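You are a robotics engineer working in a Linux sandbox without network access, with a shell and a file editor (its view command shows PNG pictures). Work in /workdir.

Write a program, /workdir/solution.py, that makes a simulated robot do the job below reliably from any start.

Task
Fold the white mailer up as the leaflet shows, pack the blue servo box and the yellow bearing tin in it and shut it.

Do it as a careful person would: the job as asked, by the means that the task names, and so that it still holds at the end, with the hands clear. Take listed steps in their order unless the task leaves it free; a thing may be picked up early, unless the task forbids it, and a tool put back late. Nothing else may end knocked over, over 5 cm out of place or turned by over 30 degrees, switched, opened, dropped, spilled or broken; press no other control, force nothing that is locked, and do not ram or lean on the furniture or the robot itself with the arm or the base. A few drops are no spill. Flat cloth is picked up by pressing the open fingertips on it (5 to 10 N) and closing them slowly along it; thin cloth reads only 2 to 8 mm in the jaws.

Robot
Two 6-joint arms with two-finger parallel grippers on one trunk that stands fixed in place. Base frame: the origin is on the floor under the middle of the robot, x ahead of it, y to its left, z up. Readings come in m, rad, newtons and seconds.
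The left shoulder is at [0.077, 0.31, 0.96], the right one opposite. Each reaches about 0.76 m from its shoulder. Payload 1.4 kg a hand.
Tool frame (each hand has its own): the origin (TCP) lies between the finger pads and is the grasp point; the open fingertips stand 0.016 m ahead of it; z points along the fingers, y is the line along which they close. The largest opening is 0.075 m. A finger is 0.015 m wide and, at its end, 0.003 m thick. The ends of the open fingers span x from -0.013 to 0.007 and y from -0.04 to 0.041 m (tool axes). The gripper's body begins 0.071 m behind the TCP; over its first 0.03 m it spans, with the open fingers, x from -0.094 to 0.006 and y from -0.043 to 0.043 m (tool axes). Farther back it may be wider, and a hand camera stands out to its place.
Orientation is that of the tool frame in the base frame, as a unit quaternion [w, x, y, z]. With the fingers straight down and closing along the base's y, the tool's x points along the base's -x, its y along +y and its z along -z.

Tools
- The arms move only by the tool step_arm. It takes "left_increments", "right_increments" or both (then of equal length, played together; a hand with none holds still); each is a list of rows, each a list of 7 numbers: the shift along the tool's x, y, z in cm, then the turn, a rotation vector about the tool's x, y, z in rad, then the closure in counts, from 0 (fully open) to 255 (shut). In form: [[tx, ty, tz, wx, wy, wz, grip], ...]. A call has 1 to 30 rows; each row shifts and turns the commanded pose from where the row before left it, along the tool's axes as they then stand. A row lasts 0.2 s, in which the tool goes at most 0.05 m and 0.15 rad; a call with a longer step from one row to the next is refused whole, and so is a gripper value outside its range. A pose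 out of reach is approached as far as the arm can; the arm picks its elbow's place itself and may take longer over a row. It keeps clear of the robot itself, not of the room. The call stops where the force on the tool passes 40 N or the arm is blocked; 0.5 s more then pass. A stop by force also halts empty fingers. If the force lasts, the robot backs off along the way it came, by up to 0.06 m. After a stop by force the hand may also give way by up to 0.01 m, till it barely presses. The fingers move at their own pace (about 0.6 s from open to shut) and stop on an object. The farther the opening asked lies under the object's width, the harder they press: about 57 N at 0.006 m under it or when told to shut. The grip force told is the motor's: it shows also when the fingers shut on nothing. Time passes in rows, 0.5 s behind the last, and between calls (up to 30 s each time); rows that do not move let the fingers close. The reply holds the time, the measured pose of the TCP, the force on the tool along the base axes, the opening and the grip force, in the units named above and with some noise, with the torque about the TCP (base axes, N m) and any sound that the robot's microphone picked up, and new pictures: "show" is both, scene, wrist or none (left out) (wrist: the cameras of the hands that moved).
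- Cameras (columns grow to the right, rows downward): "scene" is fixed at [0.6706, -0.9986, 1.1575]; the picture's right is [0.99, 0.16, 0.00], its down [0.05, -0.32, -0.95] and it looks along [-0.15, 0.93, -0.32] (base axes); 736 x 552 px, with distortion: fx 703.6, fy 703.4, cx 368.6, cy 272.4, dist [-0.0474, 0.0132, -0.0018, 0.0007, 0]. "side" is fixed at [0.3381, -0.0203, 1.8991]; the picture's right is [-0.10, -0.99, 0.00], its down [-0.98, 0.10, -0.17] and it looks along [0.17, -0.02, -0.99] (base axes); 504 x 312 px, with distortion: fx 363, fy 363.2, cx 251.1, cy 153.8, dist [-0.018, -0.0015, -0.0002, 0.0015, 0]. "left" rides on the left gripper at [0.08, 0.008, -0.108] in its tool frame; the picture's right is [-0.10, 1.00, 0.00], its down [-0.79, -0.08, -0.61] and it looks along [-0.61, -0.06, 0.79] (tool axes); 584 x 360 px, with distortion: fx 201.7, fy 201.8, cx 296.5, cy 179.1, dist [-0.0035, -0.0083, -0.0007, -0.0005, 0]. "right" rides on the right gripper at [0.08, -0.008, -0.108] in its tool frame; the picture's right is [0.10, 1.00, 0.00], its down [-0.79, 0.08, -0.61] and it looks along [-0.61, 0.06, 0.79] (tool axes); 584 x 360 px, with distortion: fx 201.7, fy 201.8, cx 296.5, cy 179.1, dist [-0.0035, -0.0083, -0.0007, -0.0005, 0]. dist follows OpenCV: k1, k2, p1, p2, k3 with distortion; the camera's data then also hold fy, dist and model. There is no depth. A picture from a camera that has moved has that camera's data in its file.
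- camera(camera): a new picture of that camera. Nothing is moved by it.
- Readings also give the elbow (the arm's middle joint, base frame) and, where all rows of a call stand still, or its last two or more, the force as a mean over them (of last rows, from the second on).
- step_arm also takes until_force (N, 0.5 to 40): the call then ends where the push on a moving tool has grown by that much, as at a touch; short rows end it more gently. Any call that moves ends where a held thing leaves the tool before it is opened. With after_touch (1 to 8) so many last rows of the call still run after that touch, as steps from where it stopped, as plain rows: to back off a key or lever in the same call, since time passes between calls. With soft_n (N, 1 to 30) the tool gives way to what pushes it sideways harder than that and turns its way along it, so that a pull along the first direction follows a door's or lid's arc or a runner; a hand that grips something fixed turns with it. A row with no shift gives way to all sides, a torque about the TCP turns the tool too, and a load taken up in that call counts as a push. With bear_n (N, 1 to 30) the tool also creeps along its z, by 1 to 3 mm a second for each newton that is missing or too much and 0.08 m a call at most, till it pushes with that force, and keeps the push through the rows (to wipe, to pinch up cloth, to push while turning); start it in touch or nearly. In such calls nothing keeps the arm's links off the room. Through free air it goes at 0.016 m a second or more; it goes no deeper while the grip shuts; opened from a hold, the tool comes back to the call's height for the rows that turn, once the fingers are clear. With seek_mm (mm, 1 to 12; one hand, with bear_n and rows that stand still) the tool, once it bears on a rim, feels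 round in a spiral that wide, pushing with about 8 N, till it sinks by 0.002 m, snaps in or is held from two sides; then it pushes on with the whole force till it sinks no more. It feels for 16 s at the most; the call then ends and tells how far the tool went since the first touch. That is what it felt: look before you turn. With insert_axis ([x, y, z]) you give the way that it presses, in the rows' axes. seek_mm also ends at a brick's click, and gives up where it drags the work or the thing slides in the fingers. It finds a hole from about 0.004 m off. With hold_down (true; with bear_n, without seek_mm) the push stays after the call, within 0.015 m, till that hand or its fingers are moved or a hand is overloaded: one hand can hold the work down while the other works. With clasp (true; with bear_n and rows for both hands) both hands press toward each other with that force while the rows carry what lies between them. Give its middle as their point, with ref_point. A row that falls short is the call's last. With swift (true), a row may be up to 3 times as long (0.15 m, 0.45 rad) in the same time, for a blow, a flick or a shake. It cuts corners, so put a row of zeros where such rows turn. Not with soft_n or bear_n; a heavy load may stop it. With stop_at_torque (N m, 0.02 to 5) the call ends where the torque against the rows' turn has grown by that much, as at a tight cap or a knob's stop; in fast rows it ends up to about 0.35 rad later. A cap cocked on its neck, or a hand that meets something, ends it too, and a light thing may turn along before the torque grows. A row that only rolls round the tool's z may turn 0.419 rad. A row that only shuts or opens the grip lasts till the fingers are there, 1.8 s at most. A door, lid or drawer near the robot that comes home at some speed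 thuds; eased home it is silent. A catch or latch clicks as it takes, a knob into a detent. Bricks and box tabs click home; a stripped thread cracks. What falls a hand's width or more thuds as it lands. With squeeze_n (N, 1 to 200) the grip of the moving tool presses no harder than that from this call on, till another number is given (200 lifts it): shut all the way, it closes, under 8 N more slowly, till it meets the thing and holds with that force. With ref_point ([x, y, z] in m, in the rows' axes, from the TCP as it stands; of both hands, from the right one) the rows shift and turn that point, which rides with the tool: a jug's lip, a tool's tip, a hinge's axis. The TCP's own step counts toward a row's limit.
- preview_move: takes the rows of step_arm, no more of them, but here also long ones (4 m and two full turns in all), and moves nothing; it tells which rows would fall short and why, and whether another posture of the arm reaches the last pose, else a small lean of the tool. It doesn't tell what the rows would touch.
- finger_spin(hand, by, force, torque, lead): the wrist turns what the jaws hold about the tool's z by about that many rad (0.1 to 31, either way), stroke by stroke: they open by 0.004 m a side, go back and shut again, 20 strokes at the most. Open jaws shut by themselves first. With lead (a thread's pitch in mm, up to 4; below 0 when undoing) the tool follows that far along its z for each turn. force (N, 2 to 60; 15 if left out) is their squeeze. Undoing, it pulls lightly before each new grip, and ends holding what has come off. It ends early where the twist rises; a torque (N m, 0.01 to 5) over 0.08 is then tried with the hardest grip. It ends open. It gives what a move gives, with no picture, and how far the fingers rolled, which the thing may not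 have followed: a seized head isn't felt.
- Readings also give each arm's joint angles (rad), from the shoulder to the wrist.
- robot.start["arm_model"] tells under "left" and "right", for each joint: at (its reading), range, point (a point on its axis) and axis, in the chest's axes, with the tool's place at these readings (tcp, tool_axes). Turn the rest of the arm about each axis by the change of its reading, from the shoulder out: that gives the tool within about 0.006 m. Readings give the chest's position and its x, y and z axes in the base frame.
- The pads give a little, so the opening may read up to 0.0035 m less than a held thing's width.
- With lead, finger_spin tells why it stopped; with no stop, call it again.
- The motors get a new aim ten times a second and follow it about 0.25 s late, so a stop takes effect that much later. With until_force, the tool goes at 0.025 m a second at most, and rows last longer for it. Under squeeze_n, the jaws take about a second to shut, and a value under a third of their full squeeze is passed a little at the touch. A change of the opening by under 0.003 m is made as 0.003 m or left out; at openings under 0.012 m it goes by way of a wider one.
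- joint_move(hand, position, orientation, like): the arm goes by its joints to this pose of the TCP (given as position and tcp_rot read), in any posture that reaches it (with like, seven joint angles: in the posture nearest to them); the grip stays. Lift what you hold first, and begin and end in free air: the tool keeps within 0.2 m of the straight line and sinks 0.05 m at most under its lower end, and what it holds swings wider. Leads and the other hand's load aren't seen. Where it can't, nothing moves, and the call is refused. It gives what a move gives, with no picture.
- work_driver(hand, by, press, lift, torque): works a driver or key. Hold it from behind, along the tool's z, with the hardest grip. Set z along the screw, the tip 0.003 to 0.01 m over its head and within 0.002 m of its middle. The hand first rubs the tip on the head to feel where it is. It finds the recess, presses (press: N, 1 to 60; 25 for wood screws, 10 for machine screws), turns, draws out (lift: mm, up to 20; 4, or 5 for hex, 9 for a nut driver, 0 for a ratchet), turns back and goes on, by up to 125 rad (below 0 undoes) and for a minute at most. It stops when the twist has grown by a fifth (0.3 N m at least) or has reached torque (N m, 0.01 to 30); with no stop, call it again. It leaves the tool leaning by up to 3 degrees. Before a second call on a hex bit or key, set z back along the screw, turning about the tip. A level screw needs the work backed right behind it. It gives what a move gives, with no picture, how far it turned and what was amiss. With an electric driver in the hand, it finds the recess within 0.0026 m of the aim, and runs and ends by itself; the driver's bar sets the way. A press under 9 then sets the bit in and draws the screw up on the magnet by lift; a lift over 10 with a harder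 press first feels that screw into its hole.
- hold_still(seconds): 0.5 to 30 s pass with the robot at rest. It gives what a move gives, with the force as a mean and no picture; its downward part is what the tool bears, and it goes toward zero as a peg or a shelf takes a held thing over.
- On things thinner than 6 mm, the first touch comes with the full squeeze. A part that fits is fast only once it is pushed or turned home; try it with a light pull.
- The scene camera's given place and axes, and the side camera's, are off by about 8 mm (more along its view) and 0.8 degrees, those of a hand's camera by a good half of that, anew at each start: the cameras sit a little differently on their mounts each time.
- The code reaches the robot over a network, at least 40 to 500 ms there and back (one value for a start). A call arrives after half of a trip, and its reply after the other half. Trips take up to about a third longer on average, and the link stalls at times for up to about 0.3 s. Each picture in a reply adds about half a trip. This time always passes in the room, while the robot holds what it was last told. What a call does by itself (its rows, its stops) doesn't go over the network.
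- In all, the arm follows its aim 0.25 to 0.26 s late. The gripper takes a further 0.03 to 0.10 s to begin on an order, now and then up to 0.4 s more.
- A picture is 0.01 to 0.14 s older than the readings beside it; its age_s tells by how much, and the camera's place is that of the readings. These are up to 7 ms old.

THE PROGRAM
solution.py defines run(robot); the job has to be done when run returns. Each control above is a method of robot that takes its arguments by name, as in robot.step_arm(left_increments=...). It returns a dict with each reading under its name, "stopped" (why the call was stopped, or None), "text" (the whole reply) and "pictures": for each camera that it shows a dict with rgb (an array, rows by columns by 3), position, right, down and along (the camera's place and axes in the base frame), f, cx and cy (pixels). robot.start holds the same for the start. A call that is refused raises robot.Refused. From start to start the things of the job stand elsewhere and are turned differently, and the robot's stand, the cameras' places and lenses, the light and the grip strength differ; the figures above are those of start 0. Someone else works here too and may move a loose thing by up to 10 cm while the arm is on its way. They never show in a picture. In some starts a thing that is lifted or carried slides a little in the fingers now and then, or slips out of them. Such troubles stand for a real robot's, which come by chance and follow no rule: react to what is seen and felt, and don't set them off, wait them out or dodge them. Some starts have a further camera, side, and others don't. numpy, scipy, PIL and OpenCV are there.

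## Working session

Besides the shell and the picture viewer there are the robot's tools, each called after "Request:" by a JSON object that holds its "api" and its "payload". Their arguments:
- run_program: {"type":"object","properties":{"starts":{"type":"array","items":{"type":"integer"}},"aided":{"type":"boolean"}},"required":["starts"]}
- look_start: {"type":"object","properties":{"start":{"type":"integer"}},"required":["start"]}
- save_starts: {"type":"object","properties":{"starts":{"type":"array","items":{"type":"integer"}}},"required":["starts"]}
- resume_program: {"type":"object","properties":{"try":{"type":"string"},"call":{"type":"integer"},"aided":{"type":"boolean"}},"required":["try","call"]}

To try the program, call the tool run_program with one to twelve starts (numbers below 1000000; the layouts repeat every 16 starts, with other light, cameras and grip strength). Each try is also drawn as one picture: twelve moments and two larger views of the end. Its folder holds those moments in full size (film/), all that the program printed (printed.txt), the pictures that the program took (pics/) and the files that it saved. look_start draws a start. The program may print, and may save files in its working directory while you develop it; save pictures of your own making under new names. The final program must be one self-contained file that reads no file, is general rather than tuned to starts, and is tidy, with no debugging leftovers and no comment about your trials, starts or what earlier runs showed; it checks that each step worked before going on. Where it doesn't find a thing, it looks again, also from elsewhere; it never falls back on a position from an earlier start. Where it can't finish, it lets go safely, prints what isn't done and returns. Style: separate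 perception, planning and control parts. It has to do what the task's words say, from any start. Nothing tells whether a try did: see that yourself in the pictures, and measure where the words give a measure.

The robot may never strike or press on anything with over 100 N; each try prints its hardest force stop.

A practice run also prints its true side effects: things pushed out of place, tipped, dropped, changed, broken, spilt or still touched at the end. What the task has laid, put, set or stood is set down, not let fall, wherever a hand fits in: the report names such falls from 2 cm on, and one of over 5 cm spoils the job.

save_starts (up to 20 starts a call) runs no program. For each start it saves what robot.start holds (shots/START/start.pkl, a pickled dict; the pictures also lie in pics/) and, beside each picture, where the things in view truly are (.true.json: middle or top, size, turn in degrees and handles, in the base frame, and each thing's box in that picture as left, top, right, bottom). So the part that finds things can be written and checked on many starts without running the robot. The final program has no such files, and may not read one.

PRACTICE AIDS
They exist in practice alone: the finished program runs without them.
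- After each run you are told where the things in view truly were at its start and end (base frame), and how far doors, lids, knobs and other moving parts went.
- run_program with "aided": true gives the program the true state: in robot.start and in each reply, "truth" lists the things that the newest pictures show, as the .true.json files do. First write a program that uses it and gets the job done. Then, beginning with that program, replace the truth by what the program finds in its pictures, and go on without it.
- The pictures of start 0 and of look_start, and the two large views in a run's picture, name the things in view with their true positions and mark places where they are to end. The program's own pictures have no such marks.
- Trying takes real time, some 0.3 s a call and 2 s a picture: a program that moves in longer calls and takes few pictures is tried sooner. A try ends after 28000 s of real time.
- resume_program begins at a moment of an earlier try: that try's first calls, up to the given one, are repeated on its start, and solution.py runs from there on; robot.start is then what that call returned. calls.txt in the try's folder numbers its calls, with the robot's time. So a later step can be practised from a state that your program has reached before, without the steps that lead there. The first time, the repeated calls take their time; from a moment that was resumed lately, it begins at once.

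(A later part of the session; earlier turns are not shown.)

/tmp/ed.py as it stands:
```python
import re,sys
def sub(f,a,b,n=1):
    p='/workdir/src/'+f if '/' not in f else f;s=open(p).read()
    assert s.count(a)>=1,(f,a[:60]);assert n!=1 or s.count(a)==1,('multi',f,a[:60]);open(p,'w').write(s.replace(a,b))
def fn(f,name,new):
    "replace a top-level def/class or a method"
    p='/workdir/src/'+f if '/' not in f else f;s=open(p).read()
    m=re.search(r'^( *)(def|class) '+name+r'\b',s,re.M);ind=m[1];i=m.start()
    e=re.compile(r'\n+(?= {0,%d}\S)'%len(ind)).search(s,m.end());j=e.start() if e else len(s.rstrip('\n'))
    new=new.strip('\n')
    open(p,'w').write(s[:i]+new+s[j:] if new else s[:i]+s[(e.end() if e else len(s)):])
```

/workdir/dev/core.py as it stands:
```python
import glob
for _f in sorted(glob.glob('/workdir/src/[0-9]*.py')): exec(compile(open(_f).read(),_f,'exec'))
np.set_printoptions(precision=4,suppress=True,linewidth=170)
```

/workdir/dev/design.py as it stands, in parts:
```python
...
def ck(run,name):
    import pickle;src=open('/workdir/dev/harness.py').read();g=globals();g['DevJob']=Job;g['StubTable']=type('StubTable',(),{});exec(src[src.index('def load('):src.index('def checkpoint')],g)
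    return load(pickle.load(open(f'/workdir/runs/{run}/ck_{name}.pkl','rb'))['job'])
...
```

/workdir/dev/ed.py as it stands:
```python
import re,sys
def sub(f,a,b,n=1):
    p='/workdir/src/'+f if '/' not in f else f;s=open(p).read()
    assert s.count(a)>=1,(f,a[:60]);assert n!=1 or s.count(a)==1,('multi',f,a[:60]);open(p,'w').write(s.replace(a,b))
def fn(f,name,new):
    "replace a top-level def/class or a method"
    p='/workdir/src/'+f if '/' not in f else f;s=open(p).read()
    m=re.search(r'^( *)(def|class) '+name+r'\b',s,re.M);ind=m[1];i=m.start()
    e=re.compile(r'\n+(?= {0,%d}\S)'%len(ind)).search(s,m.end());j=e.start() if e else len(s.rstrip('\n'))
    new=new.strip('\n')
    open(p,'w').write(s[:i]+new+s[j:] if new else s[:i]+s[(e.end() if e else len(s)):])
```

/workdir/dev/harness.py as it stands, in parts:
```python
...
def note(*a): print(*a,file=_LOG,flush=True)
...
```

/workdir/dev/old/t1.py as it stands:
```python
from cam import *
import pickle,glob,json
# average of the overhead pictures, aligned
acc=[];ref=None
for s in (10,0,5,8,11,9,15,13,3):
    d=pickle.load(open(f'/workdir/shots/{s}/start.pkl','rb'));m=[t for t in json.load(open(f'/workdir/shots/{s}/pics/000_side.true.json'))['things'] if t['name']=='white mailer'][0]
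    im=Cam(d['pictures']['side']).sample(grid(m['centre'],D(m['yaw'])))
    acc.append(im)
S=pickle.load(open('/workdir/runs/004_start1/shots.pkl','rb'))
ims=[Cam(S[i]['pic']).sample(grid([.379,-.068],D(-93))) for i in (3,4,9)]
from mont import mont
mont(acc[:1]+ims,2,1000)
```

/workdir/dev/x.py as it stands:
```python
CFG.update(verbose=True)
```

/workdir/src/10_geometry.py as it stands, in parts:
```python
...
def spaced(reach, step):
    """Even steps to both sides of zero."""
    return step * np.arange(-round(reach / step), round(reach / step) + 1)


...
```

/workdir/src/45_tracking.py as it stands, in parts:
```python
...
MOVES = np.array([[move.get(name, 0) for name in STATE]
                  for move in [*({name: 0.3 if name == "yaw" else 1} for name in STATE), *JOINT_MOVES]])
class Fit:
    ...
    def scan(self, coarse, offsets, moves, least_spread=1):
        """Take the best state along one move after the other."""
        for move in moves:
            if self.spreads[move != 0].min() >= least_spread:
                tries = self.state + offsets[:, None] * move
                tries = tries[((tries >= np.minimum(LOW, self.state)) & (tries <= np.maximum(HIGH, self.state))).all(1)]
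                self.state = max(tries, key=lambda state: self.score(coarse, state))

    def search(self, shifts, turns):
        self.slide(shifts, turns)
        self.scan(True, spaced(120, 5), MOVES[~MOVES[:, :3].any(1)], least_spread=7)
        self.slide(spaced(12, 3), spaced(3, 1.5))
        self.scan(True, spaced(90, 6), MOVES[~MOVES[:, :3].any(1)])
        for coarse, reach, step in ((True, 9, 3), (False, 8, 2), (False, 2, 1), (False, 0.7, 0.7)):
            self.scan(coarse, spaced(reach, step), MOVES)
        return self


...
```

```bash
cd /workdir; cat src/55_folds.py
```

```text
class Layout:
    """A frame on the mailer in which ways are laid out, in mm, degrees and newtons.

    Ways are written for the left hand and the mailer's left side; the right hand takes
    their mirror image.
    """

    def __init__(self, mailer, hand, frame=np.eye(4)):
        self.mailer, self.hand, self.frame = mailer, hand, frame

    def named(self, angles):
        """These angles, with the creases of this hand's side under their full names."""
        return {name if name in self.mailer.angles else f"{self.hand} {name}": angle for name, angle in angles.items()}

    def angle(self, crease):
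        return self.mailer.angles[crease if crease in PANELS else f"{self.hand} {crease}"]

    def crease(self, name):
        walls = {wall: self.angle(wall) for wall in ("front wall", "back wall")}
        return crease_frame(name if name in PANELS else f"left {name}", walls)

    def within(self, frame):
        return Layout(self.mailer, self.hand, self.frame @ frame)

    def way(self, tip, R, gap=0, push=(0, 0, 0), step=12, rest=0, twist=(0, 0, 0)):
        flip = -SIDE[self.hand]
        frame = self.mailer.place @ np.diag([flip, 1, 1, 1]) @ self.frame
        tool = frame @ tip_at(mm(*tip), R) @ np.diag([1, flip, 1, 1])
        return Way(tool, gap / 1000, frame[:3, :3] @ push, step / 1000, rest, twist=flip * frame[:3, :3] @ twist)

    def behind(self, crease, along, radius, angle, off, R, push=0, inward=0, sideways=0, **pace):
        """Shut fingertips behind a flap that stands at an angle, pushing it on round its crease."""
        frame, turn = self.crease(crease), rot_x(rad(angle))
        tip = 1000 * apply(frame, mm(along, 0, 1.5) + turn @ mm(0, radius, -off))
        return self.way(tip, R, 0, frame[:3, :3] @ turn @ [sideways, -inward, push], **pace)


FREE = 1000 * Way.FREE


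def seconds(time):
    """The rows that a rest of this length takes."""
    return int(5 * time)


def raised(way, height, **pace):
    return Way(pose(mm(0, 0, height)) @ way.tool, way.opening, **pace)


def withdrawn(way, distance, **pace):
    return Way(way.tool @ pose(mm(0, 0, -distance)), way.opening, **pace)


def ready_way(at, nearer=0):
    """Beside the mailer and above its walls, with the hand's camera on it."""
    return at.way((nearer - 190, -25 - nearer / 4, 140 + nearer / 4), leaning(0, 42 - nearer / 10, -90), step=FREE, rest=2)


def hold_way(at, x, y, R, force):
    """A shut hand comes down on a flat panel and presses it to the table; and its way off."""
    def tip(height, push=0, y=y, **pace):
        return at.way((x, y, 3 + height + 1000 * tip_drop(R)), R, push=(0, 0, -push), **pace)

    return ([tip(95, y=-25, step=FREE), tip(25, step=25), tip(0, 1, step=8), tip(0, force, rest=1)],
            [tip(0, 1), tip(12, step=8), tip(95, y=-25, step=25)])


# Each hold's place, attitude and force; the later ones are for a mailer close to the robot.
HOLDS = {"front wall": [(-55, -78, leaning(35, 17, 35), 14), (-55, -78, leaning(15, 14, 15), 14)],
         "back wall": [(-55, 80, leaning(15, 14), 14)],
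         "beside the lid's swing": [(-70, -5, leaning(30, 38, 84), 14), (-138, -15, leaning(-10, 15, -165), 15)],
         "on the side flap": [(-145, -20, leaning(8, 33, -90), 15), (-145, -16, leaning(0, 33, -90), 15)],
         "behind the front wall's swing": [(-35, 20, leaning(15, 35, 25), 16)],
         "on the floor": [(-35, 10, leaning(15, 30, 25), 16)]}


def plan_hold(arm, at, kind):
    """The first hold of a kind that keeps well off the robot's trunk, else the freest."""
    return max((hold_way(at, *hold) for hold in HOLDS[kind]), key=lambda ways: min(ease(arm, ways[0]), 1.6))


def score_way(at, tilt, flip):
    """One finger is drawn up to an inner wall's edge and takes it up, while the other holds the blank down."""
    at, R = at.within(at.crease("inner wall")), rot_y(rad(tilt)) @ rot_z(np.pi * flip) @ DOWN

    def jaws(turn, gap, push=(0, 0), out=0, z=0, **pace):
        heel, turn = [0, out - 25.5, z + max(3, -1.38 * turn)], rot_x(rad(turn))
        return at.way(heel + turn @ [0, 41.5, 6.3 * abs(R[2, 0])], turn @ R, gap, (0, *push), **pace)

    return [jaws(-8, 75, out=15, z=60, step=FREE), jaws(-8, 75, out=15, z=25, step=25),
            jaws(-8, 75, (0, -1.5), 15, step=8, rest=1), jaws(-8, 75, (-1.2, -1.2), step=4, rest=2),
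            jaws(-2.3, 75, (-0.5, -3), step=4), jaws(-1.5, 75, (0, -16), rest=2), jaws(-1.5, 45, (0, -16), rest=5),
            jaws(7, 45, (0, -16), step=6), jaws(48, 45, (0, -16), rest=seconds(3)),
            jaws(48, 75, (0, -3), step=20, rest=2), jaws(48, 75, z=30, step=20), jaws(24, 75, z=70, step=FREE)]


def plan_score(arm, at):
    """The way to bend an inner wall up with the hand as upright as its reach allows."""
    return first_free(arm, (score_way(at, tilt, flip) for tilt in sorted(range(-35, 36, 5), key=abs) for flip in (0, 1)))[0]


def tipping_way(at, wall, tilt, peak):
    """While a wall is held to the table the blank is tipped up by an inner wall, which bends that wall's crease.

    Returns the way to the grip, the way up and half back, and the way off for when the wall is let go.
    """
    crease = at.crease(wall) @ pose(UP * BOARD / 2)

    def jaws(middle, lean, gap, angle=0, **pace):
        tipped = at.within(crease @ pose(R=rot_x(rad(-angle))) @ inverse(crease))
        return side_jaws(tipped, middle, lean, gap, along=34 if wall == "front wall" else -20, tilt=tilt, **pace)

    def grip(angle, rest=0):
        return jaws((90, 25), 45, 0, angle, step=15, rest=rest)

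    return ([jaws((145, 75), 50, 34, step=FREE), jaws((142, 38), 55, 34, step=20), jaws((140, 23), 55, 34, rest=1),
             jaws((98, 22), 55, 34, rest=1), jaws((93, 23), 50, 20), grip(0, 5)],
            [grip(peak / 3), grip(peak / 1.5), grip(peak, seconds(2.5)), grip(0.75 * peak), grip(peak / 2)],
            [grip(peak / 4), grip(0), jaws((93, 24), 50, 34, rest=2), jaws((140, 45), 52, 34, step=15), jaws((150, 85), 50, 34, step=25)])


def plan_tipping(arm, at, wall):
    """The way to tip the blank farthest that the arm takes freely."""
    peaks, tilts = ((66, 58, 50), range(0, -31, -6)) if wall == "front wall" else ((50,), (20, 15, 25, 10, 30))
    return max((tipping_way(at, wall, tilt, peak) for peak in peaks for tilt in tilts),
               key=lambda ways: min(ease(arm, sum(ways, [])), 1.2))


def behind_lid(at, angle, along=-60, off=8, lean=60, push=1.2, **more):
    R = leaning(10 - 10 * min(angle / 60, 1), lean, -85)
    return at.behind("back wall", along, 124, angle, off, R, push, **more)


def lid_lift_way(at):
    """A finger slips under the raised lid and tips lid and back wall up."""
    start = max(at.angle("back wall") - 16, 7)
    entry = behind_lid(at, start, -165, 0, 55, 0, step=20, rest=1)
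    return [raised(entry, 60), entry, behind_lid(at, start, -112, 0, 58, 0), behind_lid(at, start + 10, -90, 2, 64, 0.6),
            behind_lid(at, start + 22, -70, 6, 68), *[behind_lid(at, angle, lean=lean) for angle, lean in ((50, 70), (70, 65))],
            behind_lid(at, 90), behind_lid(at, 108, rest=seconds(2.5)), *lid_leave_way(at, (90, 70, 48))]


def lid_leave_way(at, angles):
    return [*[behind_lid(at, angle, push=0, step=25) for angle in angles],
            behind_lid(at, angles[-1], -170, push=0, step=25)]


def back_wall_way(at):
    """The back wall is led over by the lid, then pressed well past upright, as it springs back."""
    start = min(at.angle("back wall") - 12, 70)

    def on_wall(angle, radius, push, inward=0, **pace):
        along, *slant = (np.interp(radius, (47, 70, 90, 105), values) for values in
                         ((-30, -40, -50, -55), (-25, -18, -10, -5), (33, 40, 48, 54), (10, -17, -45, -65)))
        return at.behind("back wall", along, radius, angle, 7, leaning(*slant), push, inward, **pace)

    return [behind_lid(at, start, -170, push=0, step=FREE), behind_lid(at, start, push=0, step=25),
            *[behind_lid(at, angle) for angle in (70, 90, 110, 125)], behind_lid(at, 138, rest=2),
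            on_wall(138, 105, 1.3, 0.8), on_wall(138, 90, 1.5, 1), on_wall(138, 70, 2, 1.3),
            on_wall(138, 47, 3, 1.8, rest=2), on_wall(146, 47, 8), on_wall(153, 47, 14, rest=seconds(4)),
            on_wall(140, 47, 3), on_wall(135, 70, 1, -0.5), on_wall(132, 105, 0.8, -0.5),
            *lid_leave_way(at, (125, 105, 85, 70))]


def front_wall_way(at, bearing):
    """The front wall is pushed well past upright, as it springs back."""
    now = at.angle("front wall")

    def on_wall(angle, radius, off, push=0, **pace):
        toward = np.interp(angle, (55, 132), (bearing, 14))
        return at.behind("front wall", 42, radius, angle, off, leaning(toward, 42, toward - 8), push,
                         inward=-0.6 * (0 < push < 3), **pace)

    under = [on_wall(12, 74, 8, rest=2), on_wall(max(now, 23), 54, 15, 0.7, rest=1)] if now < 45 else [on_wall(now - 22, 54, 12)]
    rise = [on_wall(angle, radius, off, push) for angle, radius, off, push in (
        (38, 52, 13, 1.5), (55, 50, 10, 2), (75, 51, 7, 2.3), (95, 51, 7, 2.4), (115, 51, 7, 2.4),
        (132, 49, 7, 2.4), (146, 47, 7, 8)) if angle > now + 5]
    rise[1].slack = 0.015
    back = [on_wall(angle, 49, 7, step=25) for angle in (110, 80, 66)]
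    return [raised(under[0], 85), raised(under[0], 20, step=0.025), *under, *rise,
            on_wall(153, 47, 7, 14, rest=seconds(3.5)), on_wall(138, 48, 7, 2), *back,
            raised(back[-1], 65, step=0.025)]


def plan_front_wall(arm, at):
    """The way with the finger as far under the front wall as the robot's trunk allows."""
    return first_free(arm, (front_wall_way(at, bearing) for bearing in (45, 39, 33, 27)), 0.8)[0]


def upright_way(at):
    """The front and the back wall, which give a little when their ears are folded, are pushed upright."""
    front = [at.behind("front wall", 55, 50, angle, 7, leaning(15, 40, 7), push, rest=rest)
             for angle, push, rest in ((55, 0, 0), (80, 0.7, 0), (94, 1.2, 3), (62, 0, 0))]
    beside = behind_lid(at, 62, -175, push=0, step=FREE)
    return [raised(front[0], 65), *front, raised(front[-1], 65, step=0.025), ready_way(at), beside,
            behind_lid(at, 62, push=0, step=25), behind_lid(at, 80, push=0.3), behind_lid(at, 93, push=0.6, rest=3),
            *lid_leave_way(at, (68,))]


def ear_way(at, ear):
    """An ear is pushed round toward its wall, as it springs back; low down, so that the wall stays up."""
    def on_ear(angle, push=0, **pace):
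        if ear == "front ear":
            return at.behind(ear, -72, 42, angle, 8, leaning(np.interp(angle, (0, 100), (20, -5)), 40), push, **pace)
        R = leaning(np.interp(angle, (0, 60, 90), (-5, 28, 40)), np.interp(angle, (90, 140), (45, 55)), -88)
        return at.behind(ear, 73, 43, angle, 8, R, push, **pace)

    first, last = at.angle(ear) - 24, 147 if ear == "front ear" else 156
    angles = np.linspace(first, last, int((last - first) / 25) + 2)
    sweep = [on_ear(angle, np.interp(angle, (first, first + 20, 120, 143), (0, 0.7, 0.8, 1.3))) for angle in angles]
    sweep[-1].rest, sweep[np.searchsorted(angles, 50)].slack = seconds(2.5), 0.02
    back = [on_ear(angle, step=25) for angle in (110, 65)]
    if ear == "front ear":
        return [raised(sweep[0], 65), *sweep, *back, raised(back[-1], 75, step=0.025)]
    outward = at.way((-1, 0, 0), DOWN).tool[:3, 3] - at.way((0, 0, 0), DOWN).tool[:3, 3]
    beside = Way(pose(45 * outward) @ sweep[0].tool, 0, step=0.025)
    return [at.way((-170, 0, 95), leaning(0, 45, -60), step=FREE), raised(beside, 30), beside, *sweep, *back,
            at.way((-170, -5, 95), leaning(20, 45, -70), step=25)]


def side_jaws(at, middle, lean, gap, push=(0, 0), along=-19, tilt=24, step=8, **more):
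    """Jaws that close across a side wall; places are (outward, upward) from its lowest crease."""
    R = rot_x(rad(-lean)) @ rot_y(rad(-tilt)) @ DOWN
    return at.within(at.crease("outer wall")).way((along, *middle), R, gap, (0, *push), step, **more)


def upper_finger(at, tip, lean, gap, push=(0, 0), **more):
    return side_jaws(at, tip + polar(gap / 2, -lean), lean, gap, push, **more)


def ridge(outer):
    """The outer wall's upper crease at this angle of the wall."""
    return polar(59, outer) + [0, 1.5]


def side_lift_way(at):
    """A finger slips under the raised inner wall and bends the outer wall's crease.

    It bears close to the inner wall's root, as that crease would give way otherwise.
    """
    radius = np.interp(at.angle("inner wall"), (25, 50), (84, 74))
    return [side_jaws(at, (145, 70), 50, 0, tilt=0, step=FREE), side_jaws(at, (142, 28), 50, 0, tilt=0, step=25),
            side_jaws(at, (138, 9), 50, 0, tilt=0), side_jaws(at, (radius + 18, 9), 50, 0, (-0.5, 0), tilt=0),
            side_jaws(at, (radius + 3, 15), 56, 0, (-1, 0.5), tilt=0),
            *[side_jaws(at, polar(radius, angle) + [0, 1.5], 60, 0, polar(1.6, angle + 90), tilt=angle / 4, step=12)
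              for angle in (20, 40)],
            upper_finger(at, polar(92, 60), 55, 15, polar(0.8, 150), tilt=13),
            upper_finger(at, polar(100, 85), 55, 35, polar(0.8, 170), tilt=18, rest=4),
            upper_finger(at, polar(100, 60), 55, 30, step=20), upper_finger(at, polar(88, 40), 55, 20, step=20),
            upper_finger(at, polar(150, 35), 45, 10, step=20)]


def ridge_crease_way(at):
    """The jaws take the inner wall at its root and bend the crease above the outer wall.

    Returns the way to the grip, the bending, and the way off.
    """
    def jaws(middle, lean, gap, press=0, **pace):
        return side_jaws(at, middle, lean, gap, (-press / 3, -press), along=-36, tilt=17, **pace)

    def astride(outer, bearing, depth, gap, **pace):
        return jaws(ridge(outer) - polar(depth, bearing), 90 - bearing, gap, **pace)

    outer, bearing = at.angle("outer wall"), min(inner_wall_slope(at), 72)
    depth = min(9, (ridge(outer)[1] - polar(20, bearing)[0] - 9) / np.sin(rad(bearing)))
    return ([astride(outer, bearing, -78, 40, step=FREE), astride(outer, bearing, depth, 40, step=12, rest=2),
             jaws((55, 20), 25, 30), jaws((57, 12), 16, 23, 1, rest=1), jaws((57, 6), 13, 22, 2, step=4),
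             jaws((57, 6), 13, 22, 6, rest=1), jaws((57, 4), 16, 0, 8, rest=6)],
            [jaws((57, 4), 16, 0, 8, rest=2), jaws((57, 4), 2, 0, 6, rest=1), jaws((57, 4), -12, 0, 6, rest=seconds(2))],
            [astride(8, 103, -3, 35, rest=2), side_jaws(at, (66, 100), 5, 35, along=-45, step=20)])


def inner_wall_slope(at):
    return sum(at.angle(crease) for crease in SIDE_CREASES)


def round_side(at, angles, low, high, push=(0, 0), room=(0, 0), **pace):
    """One finger behind the outer wall, low mm up it, and one behind the inner wall, high mm up it."""
    outer, top, inner = np.cumsum(angles)
    below = polar(low, outer) + [0, 1.5] + polar(2 + room[0], outer - 90)
    above = ridge(outer) + polar(6.9, top) + polar(high, inner) + polar(2 + room[1], inner - 90)
    span = below - above
    lean = min(deg(np.arctan2(-span[1], span[0])), 57)
    over_table = (above[1] - 14) / np.sin(rad(lean)) if lean > 45 else np.inf
    return upper_finger(at, above, lean, min(np.hypot(*span), over_table, 72), push, **pace)


def side_raise_way(at):
    """The outer wall goes up, with the inner wall leaning in from its top."""
    now = np.array([at.angle(crease) for crease in SIDE_CREASES])
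    start = round_side(at, now, 50, 42, room=(10, 16), step=15, rest=1)
    way = [withdrawn(start, 55), start]
    for outer in np.arange(80, now[0] + 4, -15)[::-1]:
        bent = np.minimum((outer - now[0]) / 30, 1)
        angles = [outer, *(now[1:] + bent * (np.maximum(now[1:], (58, 12)) - now[1:]))]
        way.append(round_side(at, angles, 43, 43, (-outer / 80, 0), (0, max(outer - 40, 0) / 5)))
    return way + [round_side(at, (90, 60, 12), 42, 45, (-2, 0), (0, 8), rest=2)]


def side_yield_way(at):
    """The raised outer wall is held a moment and let spring back half way."""
    clear = round_side(at, (45, 49, 27), 50, 42, room=(10, 16), step=12)
    return [round_side(at, (90, 60, 12), 42, 45, (-2, 0), (0, 8), rest=seconds(1.5)),
            round_side(at, (68, 55, 25), 43, 43, room=(0, 8), step=12), clear, withdrawn(clear, 55)]


def side_roll_way(at):
    """The inner wall is rolled over the ears and down."""
    return [round_side(at, (90, 75, 22), 42, 45, (-2, -0.5), rest=2), round_side(at, (90, 80, 40), 38, 42, (-2, -1), rest=2),
            round_side(at, (90, 80, 62), 28, 45, (-1, -1), rest=2), round_side(at, (90, 78, 78), 14, 48, (0, -1), rest=2),
            side_jaws(at, (-8, 12), 0, 28, (0, -1), rest=1)]


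def side_lock_way(at):
    """The double wall is squeezed till its tabs stand over their slots; then the jaws tip inward, which draws them down.

    Returns the squeezing and the tipping.
    """
    def jaws(gap, press=0, lean=0, twist=0, **pace):
        return side_jaws(at, (-3.5, 14), lean, gap, (0, -press), twist=(twist, 0, 0), **pace)

    return ([jaws(0, 2, rest=8)],
            [jaws(0, 12, -3, 0.4), jaws(0, 12, -12, 1.5, rest=2), jaws(0, 2, -12, 1.5, rest=1), jaws(20, 1, -8, 0.3, rest=1), jaws(17)])


def side_leave_way(at):
    """The jaws open wide enough for a wall that springs apart, and rise."""
    return [side_jaws(at, (-3.5, 23), 0, 75, rest=3), side_jaws(at, (8, 55), 0, 75, step=15), side_jaws(at, (8, 100), 0, 75, step=20)]


def on_lid(at, angle=0):
    """A frame on the lid's hinge, with z up the lid and y out of its back."""
    return at.within(pose(mm(0, 56.5, 60.5), rot_x(rad(angle))))


def lid_jaws(at, x, y, gap, push=(0, 0, 0), **pace):
    """Jaws that close across the upright lid from its side: the front finger x mm out from the wing's crease."""
    return on_lid(at).way((-87.3 - x, y + gap / 2, 60), leaning(0, 60, 180), gap, push, **pace)


def lid_hold_way(at):
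    """A hand grips the raised lid over its wing; and its way off."""
    hinge, slant = pose(mm(0, 56.5, 1.5)), at.angle("back wall") - 90 if at.angle("back wall") < 70 else 0
    lid = at.within(hinge @ pose(R=rot_x(rad(slant))) @ inverse(hinge))
    return ([lid_jaws(at, 110, -22, 44, step=FREE), lid_jaws(lid, 62, -22, 44, step=FREE),
             lid_jaws(lid, -25, -22, 44, step=15), lid_jaws(lid, -25, 0, 0, rest=4)],
            [lid_jaws(lid, -25, -30, 44, rest=2), lid_jaws(lid, 50, -30, 44, step=20), lid_jaws(at, 100, -20, 44, step=FREE)])


def tuck_crease_way(at):
    """The jaws take the tuck flap from the side and bend it forward."""
    def jaws(angle, x, gap, radius=14, step=15, rest=0):
        frame = on_lid(at).within(pose(mm(0, 0, 109.8), rot_x(rad(angle))))
        return frame.way((-x, 0, radius), leaning(0, 60, 0), gap, step=step, rest=rest)

    return [jaws(0, 190, 40, 40, FREE), jaws(0, 110, 40, 30, 20), jaws(0, 52, 40), jaws(0, 52, 0, rest=5),
            jaws(25, 52, 0), jaws(50, 52, 0), jaws(75, 52, 0, rest=4), jaws(45, 52, 0), jaws(42, 52, 30, rest=2),
            jaws(42, 120, 30, 40, 20), jaws(30, 180, 30, 40, FREE)]


def wing_way(at):
    """The front finger folds a wing against the lid, where the jaws then hold it; and the way off."""
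    return ([lid_jaws(at, 100, 22, 16, step=FREE), lid_jaws(at, 38, 22, 16, rest=1),
             lid_jaws(at, 38, 0, 20, (0, -2, 0)), lid_jaws(at, 30, -18, 34, (0, -2, 0)),
             lid_jaws(at, 12, -32, 44, (1.5, -1, 0), rest=2), lid_jaws(at, -10, -36, 48), lid_jaws(at, -28, -30, 42, rest=2),
             lid_jaws(at, -42, -20, 30), lid_jaws(at, -42, -3, 0, rest=seconds(2))],
            [lid_jaws(at, -42, -30, 36), lid_jaws(at, -30, -62, 75, rest=1), lid_jaws(at, 30, -62, 75, step=20),
             lid_jaws(at, 100, -50, 75, step=FREE)])


def over_lid(slant):
    return rot_x(rad(slant)) @ rot_y(rad(-60)) @ DOWN


def wedge(at, lid, tuck, press=0, forward=0, x=52, radius=31, slant=-28, extra=0, **pace):
    """One finger behind the lid and one on the tuck flap, over the crease between them."""
    on_tuck = [0, 109.8] + polar(radius, 90 + tuck) + polar(1.5, tuck)
    across = polar(1, slant)
    gap = max((1.5 - on_tuck[0]) / across[0], 16) + extra
    way = on_lid(at, lid).way((-x, *(on_tuck + across * gap / 2)), over_lid(slant), gap, (0, -forward, 0), **pace)
    way.push -= press * UP
    return way


def tuck_way(at):
    """The jaws come down over the lid's top and fold the tuck flap in between them."""
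    return [at.way((-200, 30, 170), leaning(0, 40, -90), step=FREE),
            wedge(at, 0, -5, x=150, radius=36, slant=-10, extra=8, step=FREE),
            wedge(at, 0, -5, radius=36, slant=-10, extra=8, rest=2),
            wedge(at, 0, 45, 1, 1, extra=6, rest=2), wedge(at, 0, 70, 3, 1, extra=6, rest=2),
            wedge(at, 0, 90, 4, extra=6, rest=2), wedge(at, 0, 110, 5, rest=2)]


def lid_press(at, lid, slant, gap, press=0, x=52, height=0, **pace):
    """The rear finger on the lid's back, with the other one clear of the front wall."""
    finger = 1000 * apply(on_lid(at, lid).frame, mm(-x, 4, 82)) + [0, 0, height]
    return at.way(finger - [0, *polar(gap / 2, slant)], over_lid(slant), gap, (0, 0, -press), **pace)


def shut_way(at):
    """The lid swings down with the tuck flap held in, and is pressed home."""
    return [*[wedge(at, lid, 113, press, forward, rest=2) for lid, press, forward in (
                (8, 7, 1.5), (16, 5, 1), (28, 3, 0.5), (40, 2, 0.3), (52, 1.5, 0), (60, 1.3, 0), (68, 1.3, 0))],
            *[lid_press(at, *values, rest=2) for values in (
                (70, 20, 40, 1.5), (72, 5, 55, 1.5), (80, 3, 55, 2), (90, 3, 55, 3), (90, 3, 55, 8))],
            lid_press(at, 90, 3, 55, height=20), lid_press(at, 90, 3, 55, x=100, height=70, step=FREE)]


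def grasp_for(thing, lean):
    """The tool's pose in a thing's frame when it holds the thing across its width."""
    R = leaning(0, lean)
    return tip_at(mm(thing.grip + 11 * R[0, 2], 0, 4 + 6 * R[0, 2]), R)


def pick_way(grip):
    """Down to a thing with open jaws, and the grip."""
    low = Way(grip, OPENING, step=0.01, rest=1)
    return [raised(low, 85, rest=2), raised(low, 38, step=0.025), low, Way(grip, 0, rest=7)]


def plan_pick(arm, thing, place, leans, near=None):
    """The grasp that the arm takes most freely, turned much like the pose near: the tool's pose and its lean."""
    for lean in leans:
        grips = [place @ pose(R=rot_z(rad(turn))) @ grasp_for(thing, lean) for turn in thing.turns]
        scores = np.array([ease(arm, pick_way(grip)) for grip in grips])
        if scores.max() >= 0.6:
            turns = [0 if near is None else gap(grip, near)[1] for grip in grips]
            return grips[np.argmax(np.where(scores >= 0.6, np.minimum(scores, 4) - 10 * np.array(turns), -np.inf))], lean
    raise Hindered(f"the {thing.name} is out of reach")


def parking(arm, thing, place, mailer, table):
    """Where a thing should lie while the mailer is folded."""
    side = -SIDE[arm.hand]
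    with suppress(Hindered):
        if side * place[1, 3] > 0.395 and plan_pick(arm, thing, place, [PACKING_LEAN]):
            return place
    x, y = (v.ravel() for v in np.meshgrid(np.arange(0.39, 0.52, 0.01), side * np.arange(0.36, 0.49, 0.01)))
    spots = np.column_stack([x, y, np.full(len(x), TABLE_Z)])
    to_blank = np.linalg.norm(spots[:, None] - apply(mailer.place, RIM), axis=2).min(1)
    crowded = np.maximum(0.06 - table.room(spots), 0) + np.maximum(0.07 - to_blank, 0)
    cost = 20 * crowded + 5 * np.maximum(0.42 - abs(y), 0) + np.linalg.norm(spots - place[:3, 3], axis=1)
    spot = spots[cost.argmin()]
    return on_table(*spot[:2], np.arctan2(*(spot - arm_root(arm.hand))[1::-1]))


def put_way(thing, grip, height):
    """Down from a height till the thing stands; and the way off with the jaws loosened."""
    low, loose = Way(grip, 0, -2 * UP, step=0.006, rest=1), Way(grip, thing.size[1] + 0.009, rest=3)
    down = [raised(low, height, step=0.02), *([raised(low, 18, step=0.015)] if height > 30 else []), low]
    return down, [loose, withdrawn(raised(loose, 3), 75, step=0.015)]


def shift_ways(thing, grip, goal):
    """A held thing is carried just over the table to another place; and the way off."""
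    down, off = put_way(thing, goal, 15)
    return [raised(Way(grip, 0), 15, step=0.01), *down], off


def footprint(thing, place, mailer):
    """Points all over a thing's under side, in mm in the mailer."""
    x, y = (v.ravel() for v in np.meshgrid(*[np.linspace(-0.5, 0.5, 9)] * 2))
    points = np.column_stack([x, y, 0 * x])[(np.hypot(x, y) <= 0.5) | (not thing.round)] * thing.size
    return 1000 * apply(inverse(mailer.place) @ place, points)


def lies_inside(thing, place, mailer):
    return (abs(footprint(thing, place, mailer)[:, :2]) < (98, 63)).all()


def free_slot(thing, taken):
    """The thing's own place in the mailer, or the nearest one where it and the jaws keep off these points."""
    slots = np.array([(x, y) for x in range(-44, 45, 4) for y in range(-14, 15, 4)] + [thing.slot])
    apart = abs(slots[:, None] - np.reshape(taken, (-1, 3))[:, :2])
    clashes = (apart < 500 * thing.size[[1, 0]] + (12, 3)).all(2).sum(1)
    return slots[np.argmin(100 * clashes + np.linalg.norm(slots - thing.slot, axis=1))]


def pack_ways(mailer, hand, thing, grip, slot):
    """A held thing is carried low up to the mailer, over its front corner and in; and the way off."""
    def over(x, y, height=0, opening=0, **pace):
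        place = mailer.place @ pose(mm(x, y, 3 + height), rot_z(np.pi / 2))
        return Way(place @ grasp_for(thing, PACKING_LEAN), opening, **pace)

    (x, y), beside = slot, 190 * SIDE[hand]
    down, off = put_way(thing, over(x, y).tool, 76)
    return ([raised(Way(grip, 0), 22, step=0.012), over(beside, y - 35, 20), over(beside, y - 35, 82, step=0.025),
             over(x, y - 35, 80, step=0.025), *down],
            [*off, over(x, y - 50, 92, off[0].opening)])


PACKING_LEAN = 32
```

```bash
cd /workdir; cat src/50_planning.py; sleep 420; cat /tmp/o1 /tmp/o2 | tail -5; ps aux | grep t3.py | wc -l
```

```text
# ======================================================================================
# Planning
# ======================================================================================

class Way:
    """A point on a hand's way: its true pose, opening (m), and the push (N) and twist (N m) it is to give.

    The step is the longest row (m) on the leg that leads there and rest is rows spent there.
    With a slack (m), the hand goes on only if it has come that near.
    """

    FREE = 0.03

    def __init__(self, tool, opening=None, push=(0, 0, 0), step=FREE, rest=0, slack=None, twist=(0, 0, 0)):
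        self.tool, self.opening = tool, opening
        self.push, self.twist = np.asarray(push, float), np.asarray(twist, float)
        self.step, self.rest, self.slack = step, rest, slack


HAND_CORNERS = np.array([mm(x, y, z) for xs, ys, zs in (((105,), (-20, 20), (-96, -129)),
                                                        ((-94, 8), (-48, 48), (-54, -84)),
                                                        ((-74, -14), (-28, 28), (-120, -160, -200)))
                         for x in xs for y in ys for z in zs])
SHELF_X, SHELF_Z = 0.16, 0.905


def leaning(bearing, lean, roll=0):
    """Tool axes with the fingers leaning toward a bearing; unrolled, the camera trails (degrees)."""
    return rot_z(rad(bearing)) @ rot_y(-rad(lean)) @ DOWN @ rot_z(rad(roll))


def tip_at(point, R):
    """The tool's pose with the middle of the fingertips at a point."""
    return pose(point - R @ TIP, R)


def tip_drop(R, opening=0.0):
    """How far the fingertips' lowest corner lies under their middle."""
    return 0.0063 * abs(R[2, 0]) + (0.004 + opening / 2) * abs(R[2, 1])


def ease(arm, tools):
    """How freely an arm takes these poses: from 1 on, clear of its joints' ends and the trunk."""
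    worst = np.inf
    for tool in tools:
        tool = getattr(tool, "tool", tool)
        corners = apply(tool, HAND_CORNERS)
        body = np.maximum(corners[:, 0] - SHELF_X, corners[:, 2] - SHELF_Z).min()
        worst = min(worst, joint_room(arm.joints(tool)) / 0.08, body / 0.025)
        if worst < 0:
            break
    return worst


def first_free(arm, plans, enough=1.0):
    """The first of these ways that the arm takes freely, else the freest; and its ease."""
    best = (None, -np.inf)
    for plan in plans:
        score = ease(arm, plan)
        if score > best[1]:
            best = (plan, score)
        if score >= enough:
            break
    return best


# Nooks in the flat blank's rim: a fingertip's place in them, the way out, and the bearings in
# which it can push on the two edges.
NOOKS = [(mm(side * x, y, 0), unit([side * out_x, out_y, 0]), [90 + side * (bearing - 90) for bearing in pushes])
         for side in (1, -1)
         for x, y, out_x, out_y, pushes in ((154, 63, 1, 1, (180, 270)), (154, -63, 1, -1, (180, 90)),
                                            (110, 121, 1, 0.3, (127, 265)), (90, 227, 1, 0.8, (180, 251)))]
NOOKS.append((mm(0, -116, 0), unit([0, -1, 0]), (45, 135)))
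CAGES = [(a, b) for a in NOOKS for b in NOOKS
         if a is not b and min(unit(a[0] - b[0]) @ a[1], unit(b[0] - a[0]) @ b[1]) > 0.45]
BLANK_MIDDLE, BLANK_RADIUS = mm(0, 56, 0), 0.13


def cage_effort(cage, start, end):
    """How hard two fingertips in these nooks must push to slide the blank, as a multiple of its friction."""
    pushes = []
    for spot, _, bearings in cage:
        for bearing in rad(np.add.outer(bearings, (-10, 10)).ravel()):
            push = np.array([np.cos(bearing), np.sin(bearing), 0])
            pushes.append([*push[:2], np.cross(spot - BLANK_MIDDLE, push)[2] / BLANK_RADIUS])
    efforts = []
    for t in (0, 0.45, 0.9):
        step = inverse(blend(start, end, t)) @ blend(start, end, t + 0.1)
        drag = unit([*(apply(step, BLANK_MIDDLE) - BLANK_MIDDLE)[:2], BLANK_RADIUS * yaw_of(step)])
        best = linprog(np.ones(len(pushes)), A_eq=np.transpose(pushes), b_eq=drag)
        efforts.append(best.fun if best.success else np.inf)
    return max(efforts)


def cage_way(start, end, nook, opposite, R):
    """A fingertip goes down into a nook of the blank, takes it along and leaves it."""
    blanks = [blend(start, end, t) for t in np.linspace(0, 1, 7)]
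    spots = np.array([apply(T, nook[0]) for T in blanks]) + UP * tip_drop(R)
    inward = np.array([T[:3, :3] @ unit(opposite[0] - nook[0]) for T in blanks])
    onward = np.gradient(spots, axis=0)
    onward /= np.linalg.norm(onward, axis=1)[:, None] + 0.002
    beside = spots[0] + 0.015 * start[:3, :3] @ nook[1]
    leave = 0.007 * end[:3, :3] @ nook[1]

    def at(spot, push=(0, 0, 0), **pace):
        return Way(tip_at(spot, R), 0, push, **pace)

    return [at(beside + 0.06 * UP), at(beside + 0.025 * UP), at(beside, -2 * UP, step=0.008, rest=1),
            at(spots[0], 2.6 * inward[0] - 2 * UP, step=0.006, rest=1),
            *[at(spots[k], inward[k] + 1.6 * onward[k] - 2 * UP, step=0.012) for k in range(7)],
            at(spots[-1], inward[-1] + 1.6 * onward[-1] - 2 * UP, rest=1),
            at(spots[-1], inward[-1] - 2 * UP), at(spots[-1] + leave + 0.002 * UP, step=0.004),
            at(spots[-1] + 2 * leave + 0.06 * UP, step=0.02)]


def work_place(table, x, before=0.045, behind=0.06):
    """The mailer square before the robot, about x ahead, with so much free table before and behind its middle."""
    xs = np.arange(0.31, 0.47, 0.005)
    needs = [(dx, y) for dx in (-before, behind) for y in (-0.07, 0, 0.07)]
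    crowded = sum(np.maximum(0.012 - table.room(np.column_stack([xs + dx, 0 * xs + y])), 0) for dx, y in needs)
    return on_table(xs[np.argmin(10 * crowded + abs(xs - x))], 0, rad(-90))


def sweeps_clear(table, start, end):
    """Whether the blank's far rim meets nothing on its way."""
    rims = np.array([apply(blend(start, end, t), RIM) for t in np.linspace(0, 1, 6)])
    rooms = np.where(rims[..., 0] > 0.5, table.room(rims), 1).min(1)
    return rooms[1:].min() >= min(rooms[0], 0.004) - 0.004


def plan_stroke(arms, blank, end, table, cages):
    """Ways for both hands that slide the blank to a place in one stroke, or None."""
    choices = []
    for cage in cages:
        spots = np.array([apply(blend(blank, end, t), [nook[0] for nook in cage]) for t in (0, 0.5, 1)])
        across = spots[:, 0] - spots[:, 1]
        reach = max(np.linalg.norm(spots[:, k] - arm_root(hand), axis=1).max() for k, hand in enumerate(HANDS))
        if table.room(spots).min() < 0.02 or (across[:, 1] + 0.25 * abs(across[:, 0])).min() < 0.16 or reach > 0.64:
            continue
        ways, cost = {}, cage_effort(cage, blank, end)
        for hand, nook, opposite, spot in zip(HANDS, cage, cage[::-1], spots[1]):
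            if cost < 3.5:
                bearing = deg(np.arctan2(*(spot - arm_root(hand))[1::-1]))
                ways[hand], score = first_free(arms[hand], (
                    cage_way(blank, end, nook, opposite, leaning(bearing, lean, roll * SIDE[hand]))
                    for lean in (0, 7, 14, 20) for roll in (0, 45, -45, 80, -80)), 1.5)
                cost += 10 * (1 + ways[hand][0].tool[2, 2]) if score >= 1 else np.inf
        if cost < 3.5:
            choices.append((cost, ways))
    return min(choices, key=lambda choice: choice[0])[1] if choices else None


def plan_slide(arms, mailer, goal, table):
    """Ways for both hands that slide the blank as far toward a goal as one stroke can; and where it ends."""
    def remoteness(place):
        distance, turn = gap(place, goal)
        return distance + 0.3 * turn

    blank = mailer.place
    cages = [cage for cage in CAGES if mailer.angles["front wall"] < 8 or min(nook[0][1] for nook in cage) > 0]
    turn = np.clip(wrap(yaw_of(goal) - yaw_of(blank)), -rad(65), rad(65))
    ends = [on_table(*(blank[:2, 3] + shift * (goal[:2, 3] - blank[:2, 3]) + mm(ahead, 0)), yaw_of(blank) + part * turn)
            for part in (1, 0.7, 0.45, 0.25, 0) for shift in (1, 0.5, 0) for ahead in (0, -20, -45, 30)]
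    ends = [end for end in ends if remoteness(end) < 0.85 * remoteness(blank) and table.room(apply(end, BLANK_MIDDLE)) > 0.06]
    for end in sorted(ends, key=lambda end: remoteness(end) + (not sweeps_clear(table, blank, end))):
        if ways := plan_stroke(arms, blank, end, table, cages):
            return ways, end
    raise Unfinished("sliding the blank into reach")
108_start26 38 q=0.46 689/577  -1.0 -1.3  1.0 LLW=103>120
108_start26 time 296
108_start22 7 q=0.39 321/127  -1.2 -2.0 -0.6 FW=0>92
108_start23 29 q=0.30 517/427   4.3  1.3  0.1 
108_start23 30 q=0.37 783/689  -0.1  1.0  0.0 RWT=77>88
3
```

```bash
cat /tmp/o1 /tmp/o2; cat /workdir/dev/t3.py
```

```text
108_start26 36 q=0.32 390/340  -0.2 -0.0  0.5 TF=36>74
108_start26 37 q=0.28 378/308  -1.1 -0.1  0.5 TF=36>76
108_start26 38 q=0.46 689/577  -1.0 -1.3  1.0 LLW=103>120
108_start26 time 296
108_start22 7 q=0.39 321/127  -1.2 -2.0 -0.6 FW=0>92
108_start23 29 q=0.30 517/427   4.3  1.3  0.1 
108_start23 30 q=0.37 783/689  -0.1  1.0  0.0 RWT=77>88
from pv import *
import sys,time,os
cv2.setNumThreads(1)
NOM={'front wall':(25,80),'back wall':(20,54,82),'lid':(48,91),'tuck flap':(36,88),'front ear':(-15,80),'back ear':(-15,82),'lid wing':(20,103,172),'outer wall':(10,32,45,90),'wall top':(49,82),'inner wall':(23,98),'tilt':(0,19)}
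for run in sys.argv[1:]:
  S=load(run);cur=None;out=[];T=0
  for i,s in enumerate(S):
    if s['kind']!='look' or i<int(os.environ.get('I0',0)): continue
    t0=time.time();t=tmailer(s);V=views(s)
    if 'nos' in run or i%2: V.pop('side',0)
    if t.angles['back wall']>120: t.angles['back wall']=85
    g=Mailer(*s['prior']);old=cur or g
    aim={n:min(NOM[re.sub('^left |^right ','',n)],key=lambda v:abs(v-t.angles[n])) for n in STATE[3:] if abs(old.angles[n]-t.angles[n])>10}
    if 'back wall' in aim and t.angles['back wall']<40: aim['tilt']=19
    fixed=[f'{h} {c}' for h in HANDS for c in(*SIDE_CREASES,'front ear','back ear') if t.angles[h+' outer wall']>85 and t.angles[h+' inner wall']>85 and f'{h} inner wall' not in aim]
    g=Mailer(g.place,{**old.angles,**{n:t.angles[n] for n in fixed}})
    track(list(V.values()),g,aim,fixed);f=track.fit;ev=f.evidence;m=cur=f.mailer();T+=time.time()-t0
    o=inverse(t.place)@m.place;d=diff(m,t,11)
    if len(d)>16 or abs(o[:2,3]).max()>.004 or abs(yaw_of(o))>rad(1.6) or f.quality()<.18: print(run,i,f'q={f.quality():.2f} {f.score(False):.0f}/{weigh(ev,t)[0][0]:.0f}',d,flush=True)
  print(run,'time',round(T))
```

```bash
pkill -f t3.py; cd /workdir/dev; python3 t1.py "[('108_start22',7)]"; cat t1.py; cat pv.py
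```

```text
from pv import *
import sys
ims=[];L={}
for run,i in eval(sys.argv[1]):
    if run not in L: L={run:load(run)}
    s=L[run][i];m=tmailer(s)
    for n,v in list(views(s).items())[:3]: ims.append(overlay(v,m,size=560))
mont(ims,3,560) if len(ims)<10 else mont(ims,6,320)
from core import *
from mont import *
import pickle,glob
SHORT=lambda n:''.join(w[0] for w in n.split()).upper()
def load(run): return pickle.load(open(glob.glob(f'/workdir/runs/{run}*')[0]+'/shots.pkl','rb'))
def tframe(s,n='white mailer'):
    m=s['truth'][n];return s['W']@on_table(*m['centre'][:2],rad(m['yaw']))
def tstate(s):
    T=s['truth'];ang={k:T['white mailer '+k]['now'] for k in CREASES if 'white mailer '+k in T}
    return Mailer(tframe(s),ang),T['white mailer'].get('tilt',0)
def views(s):
    out={}
    for n,p in s['pics']: v=View(p);v.name=n;v.shown=clear_of(v,sarms(s));out[n]=v
    return out
def crop(v,m,img,size=300):
    c=v.project(apply(m.place,mm(0,30,50)));d=np.linalg.norm(v.pose[:3,3]-m.place[:3,3]);r=int(np.clip(v.focal[0]*0.2/d,70,150))
    x0,y0=int(c[0]-r),int(c[1]-r);M=np.array([[size/2/r,0,-x0*size/2/r],[0,size/2/r,-y0*size/2/r]])
    return cv2.warpAffine(img,M,(size,size),flags=cv2.INTER_CUBIC),M
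def g2(x,lo,hi): return cv2.cvtColor(np.clip((x-lo)/(hi-lo)*255,0,255).astype(np.uint8),cv2.COLOR_GRAY2RGB)
def tmailer(s):
    m,t=tstate(s)
    if t>2:
        m.angles['tilt']=t;m.place=m.place@pose(mm(0,-56.5*(1-np.cos(rad(t))),0))
    return m
def overlay(v,m,img=None,size=400,others=()):
    im,M=crop(v,m,v.rgb if img is None else img,size)
    for mm_,col in((m,None),*others):
        p,t,b=visible_parts(np.array(list(mm_.poses().values())),v.pose[:3,3])[0];a=v.project(p-t*.3);c=v.project(p+t*.3)
        for i in range(len(p)):
            k=col or ((0,160,255) if b[i] else (0,255,0))
            A,C=[tuple(np.clip(16*(M[:,:2]@q+M[:,2]),-1e5,1e5).astype(int).tolist()) for q in(a[i],c[i])];cv2.line(im,A,C,k,1,cv2.LINE_AA,4)
    return im
def sarms(s): return [arm_parts(h,s['tools'][h],s['widths'][h]) for h in HANDS]
RUNS='101_start0 101_start12 101_start3 101_start5 101_start8 102_start16 102_start18 102_start19 102_start21 102_start23 102_start28 103_start19 103_start20 103_start22 103_start23 103_start25 103_start28 108_start22 108_start23 108_start25 108_start26 108_start27 108_start28'.split()
def diff(m,t,lim=7):
    o=inverse(t.place)@m.place
    return f'{o[0,3]*1000:5.1f}{o[1,3]*1000:5.1f}{deg(yaw_of(o)):5.1f} '+' '.join(f'{SHORT(n) if n!="tilt" else n}={t.angles[n]:.0f}>{v:.0f}' for n,v in m.angles.items() if abs(v-t.angles[n])>lim)
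```

View /tmp/a.png

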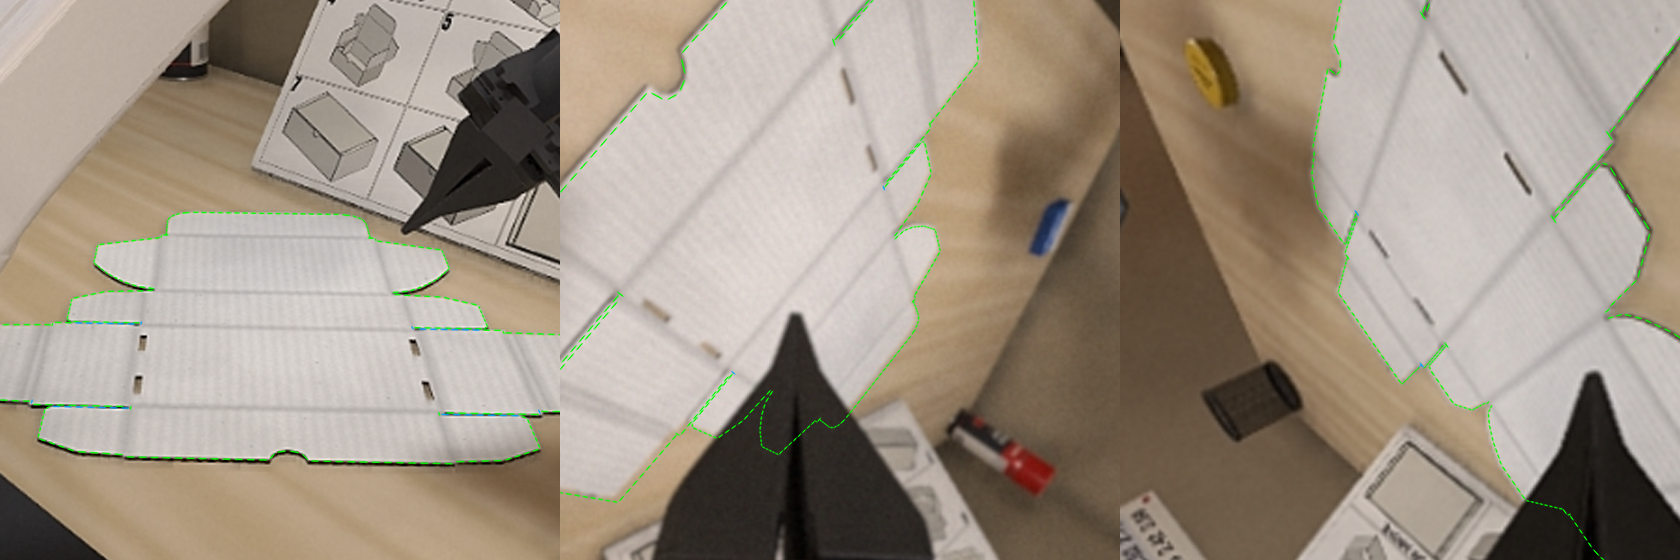

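```bash
cd /workdir/dev; python3 - <<'E'
from ed import *
sub('45_tracking.py','self.scan(True, spaced(90, 6), MOVES[~MOVES[:, :3].any(1)])','self.scan(True, spaced(30, 6), MOVES[~MOVES[:, :3].any(1)])')
E
cat > sm <<'E'
#!/usr/bin/env python3
"dev/sm N : one-paragraph summary of the last N runs"
import sys,glob,re
ds=sorted(glob.glob('/workdir/runs/*'),key=lambda d:int(d.split('/')[-1].split('_')[0]));last=ds[-1].split('/')[-1].split('_')[0]
ds=[d for d in ds if d.split('/')[-1].split('_')[0]==(sys.argv[1] if len(sys.argv)>1 else last)]
for d in ds:
    L=open(d+'/log.txt').read().split('\n');out=[];looks=[]
    for l in L:
        l=re.sub(r'\s+',' ',l).strip()
        if l.startswith('LOOK'):
            looks.append(l.split()[2])
            if 'ERR' in l and len(sys.argv)>2: out.append('{'+l.split()[2]+l.split('ERR')[1]+'}')
        elif l.startswith('=='):
            out.append(f"{l.split()[1]}@{l.split()[3]}({len(looks)})");looks=[]
        elif l.startswith('While'): out.append('['+re.sub(r'stopped in row \d+ of \d+: |the force on the tool passed its limit at |the ','',l[6:])[:80]+']')
        elif l.startswith('END') or 'Unfinished:' in l or 'Error' in l or 'Hindered:' in l: out.append('\n   '+l[:190])
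    print('##',d.split('/')[-1],' '.join(out))
E
python3 - <<'E'
s=open('/workdir/dev/harness.py').read()
s=s.replace("SHORT=lambda","_print=print\ndef print(*a,**k):\n    _print(*a,**k) if k else note(*a)\nSHORT=lambda",1)
open('/workdir/dev/harness.py','w').write(s)
E
grep -n "print" harness.py; cd ..; dev/mk dev/x.py; python3 -c "import solution"; rm -f log.txt
```

```text
3:np.set_printoptions(precision=4,suppress=True,linewidth=170)
5:def note(*a): print(*a,file=_LOG,flush=True)
6:_print=print
7:def print(*a,**k):
8:    _print(*a,**k) if k else note(*a)
```

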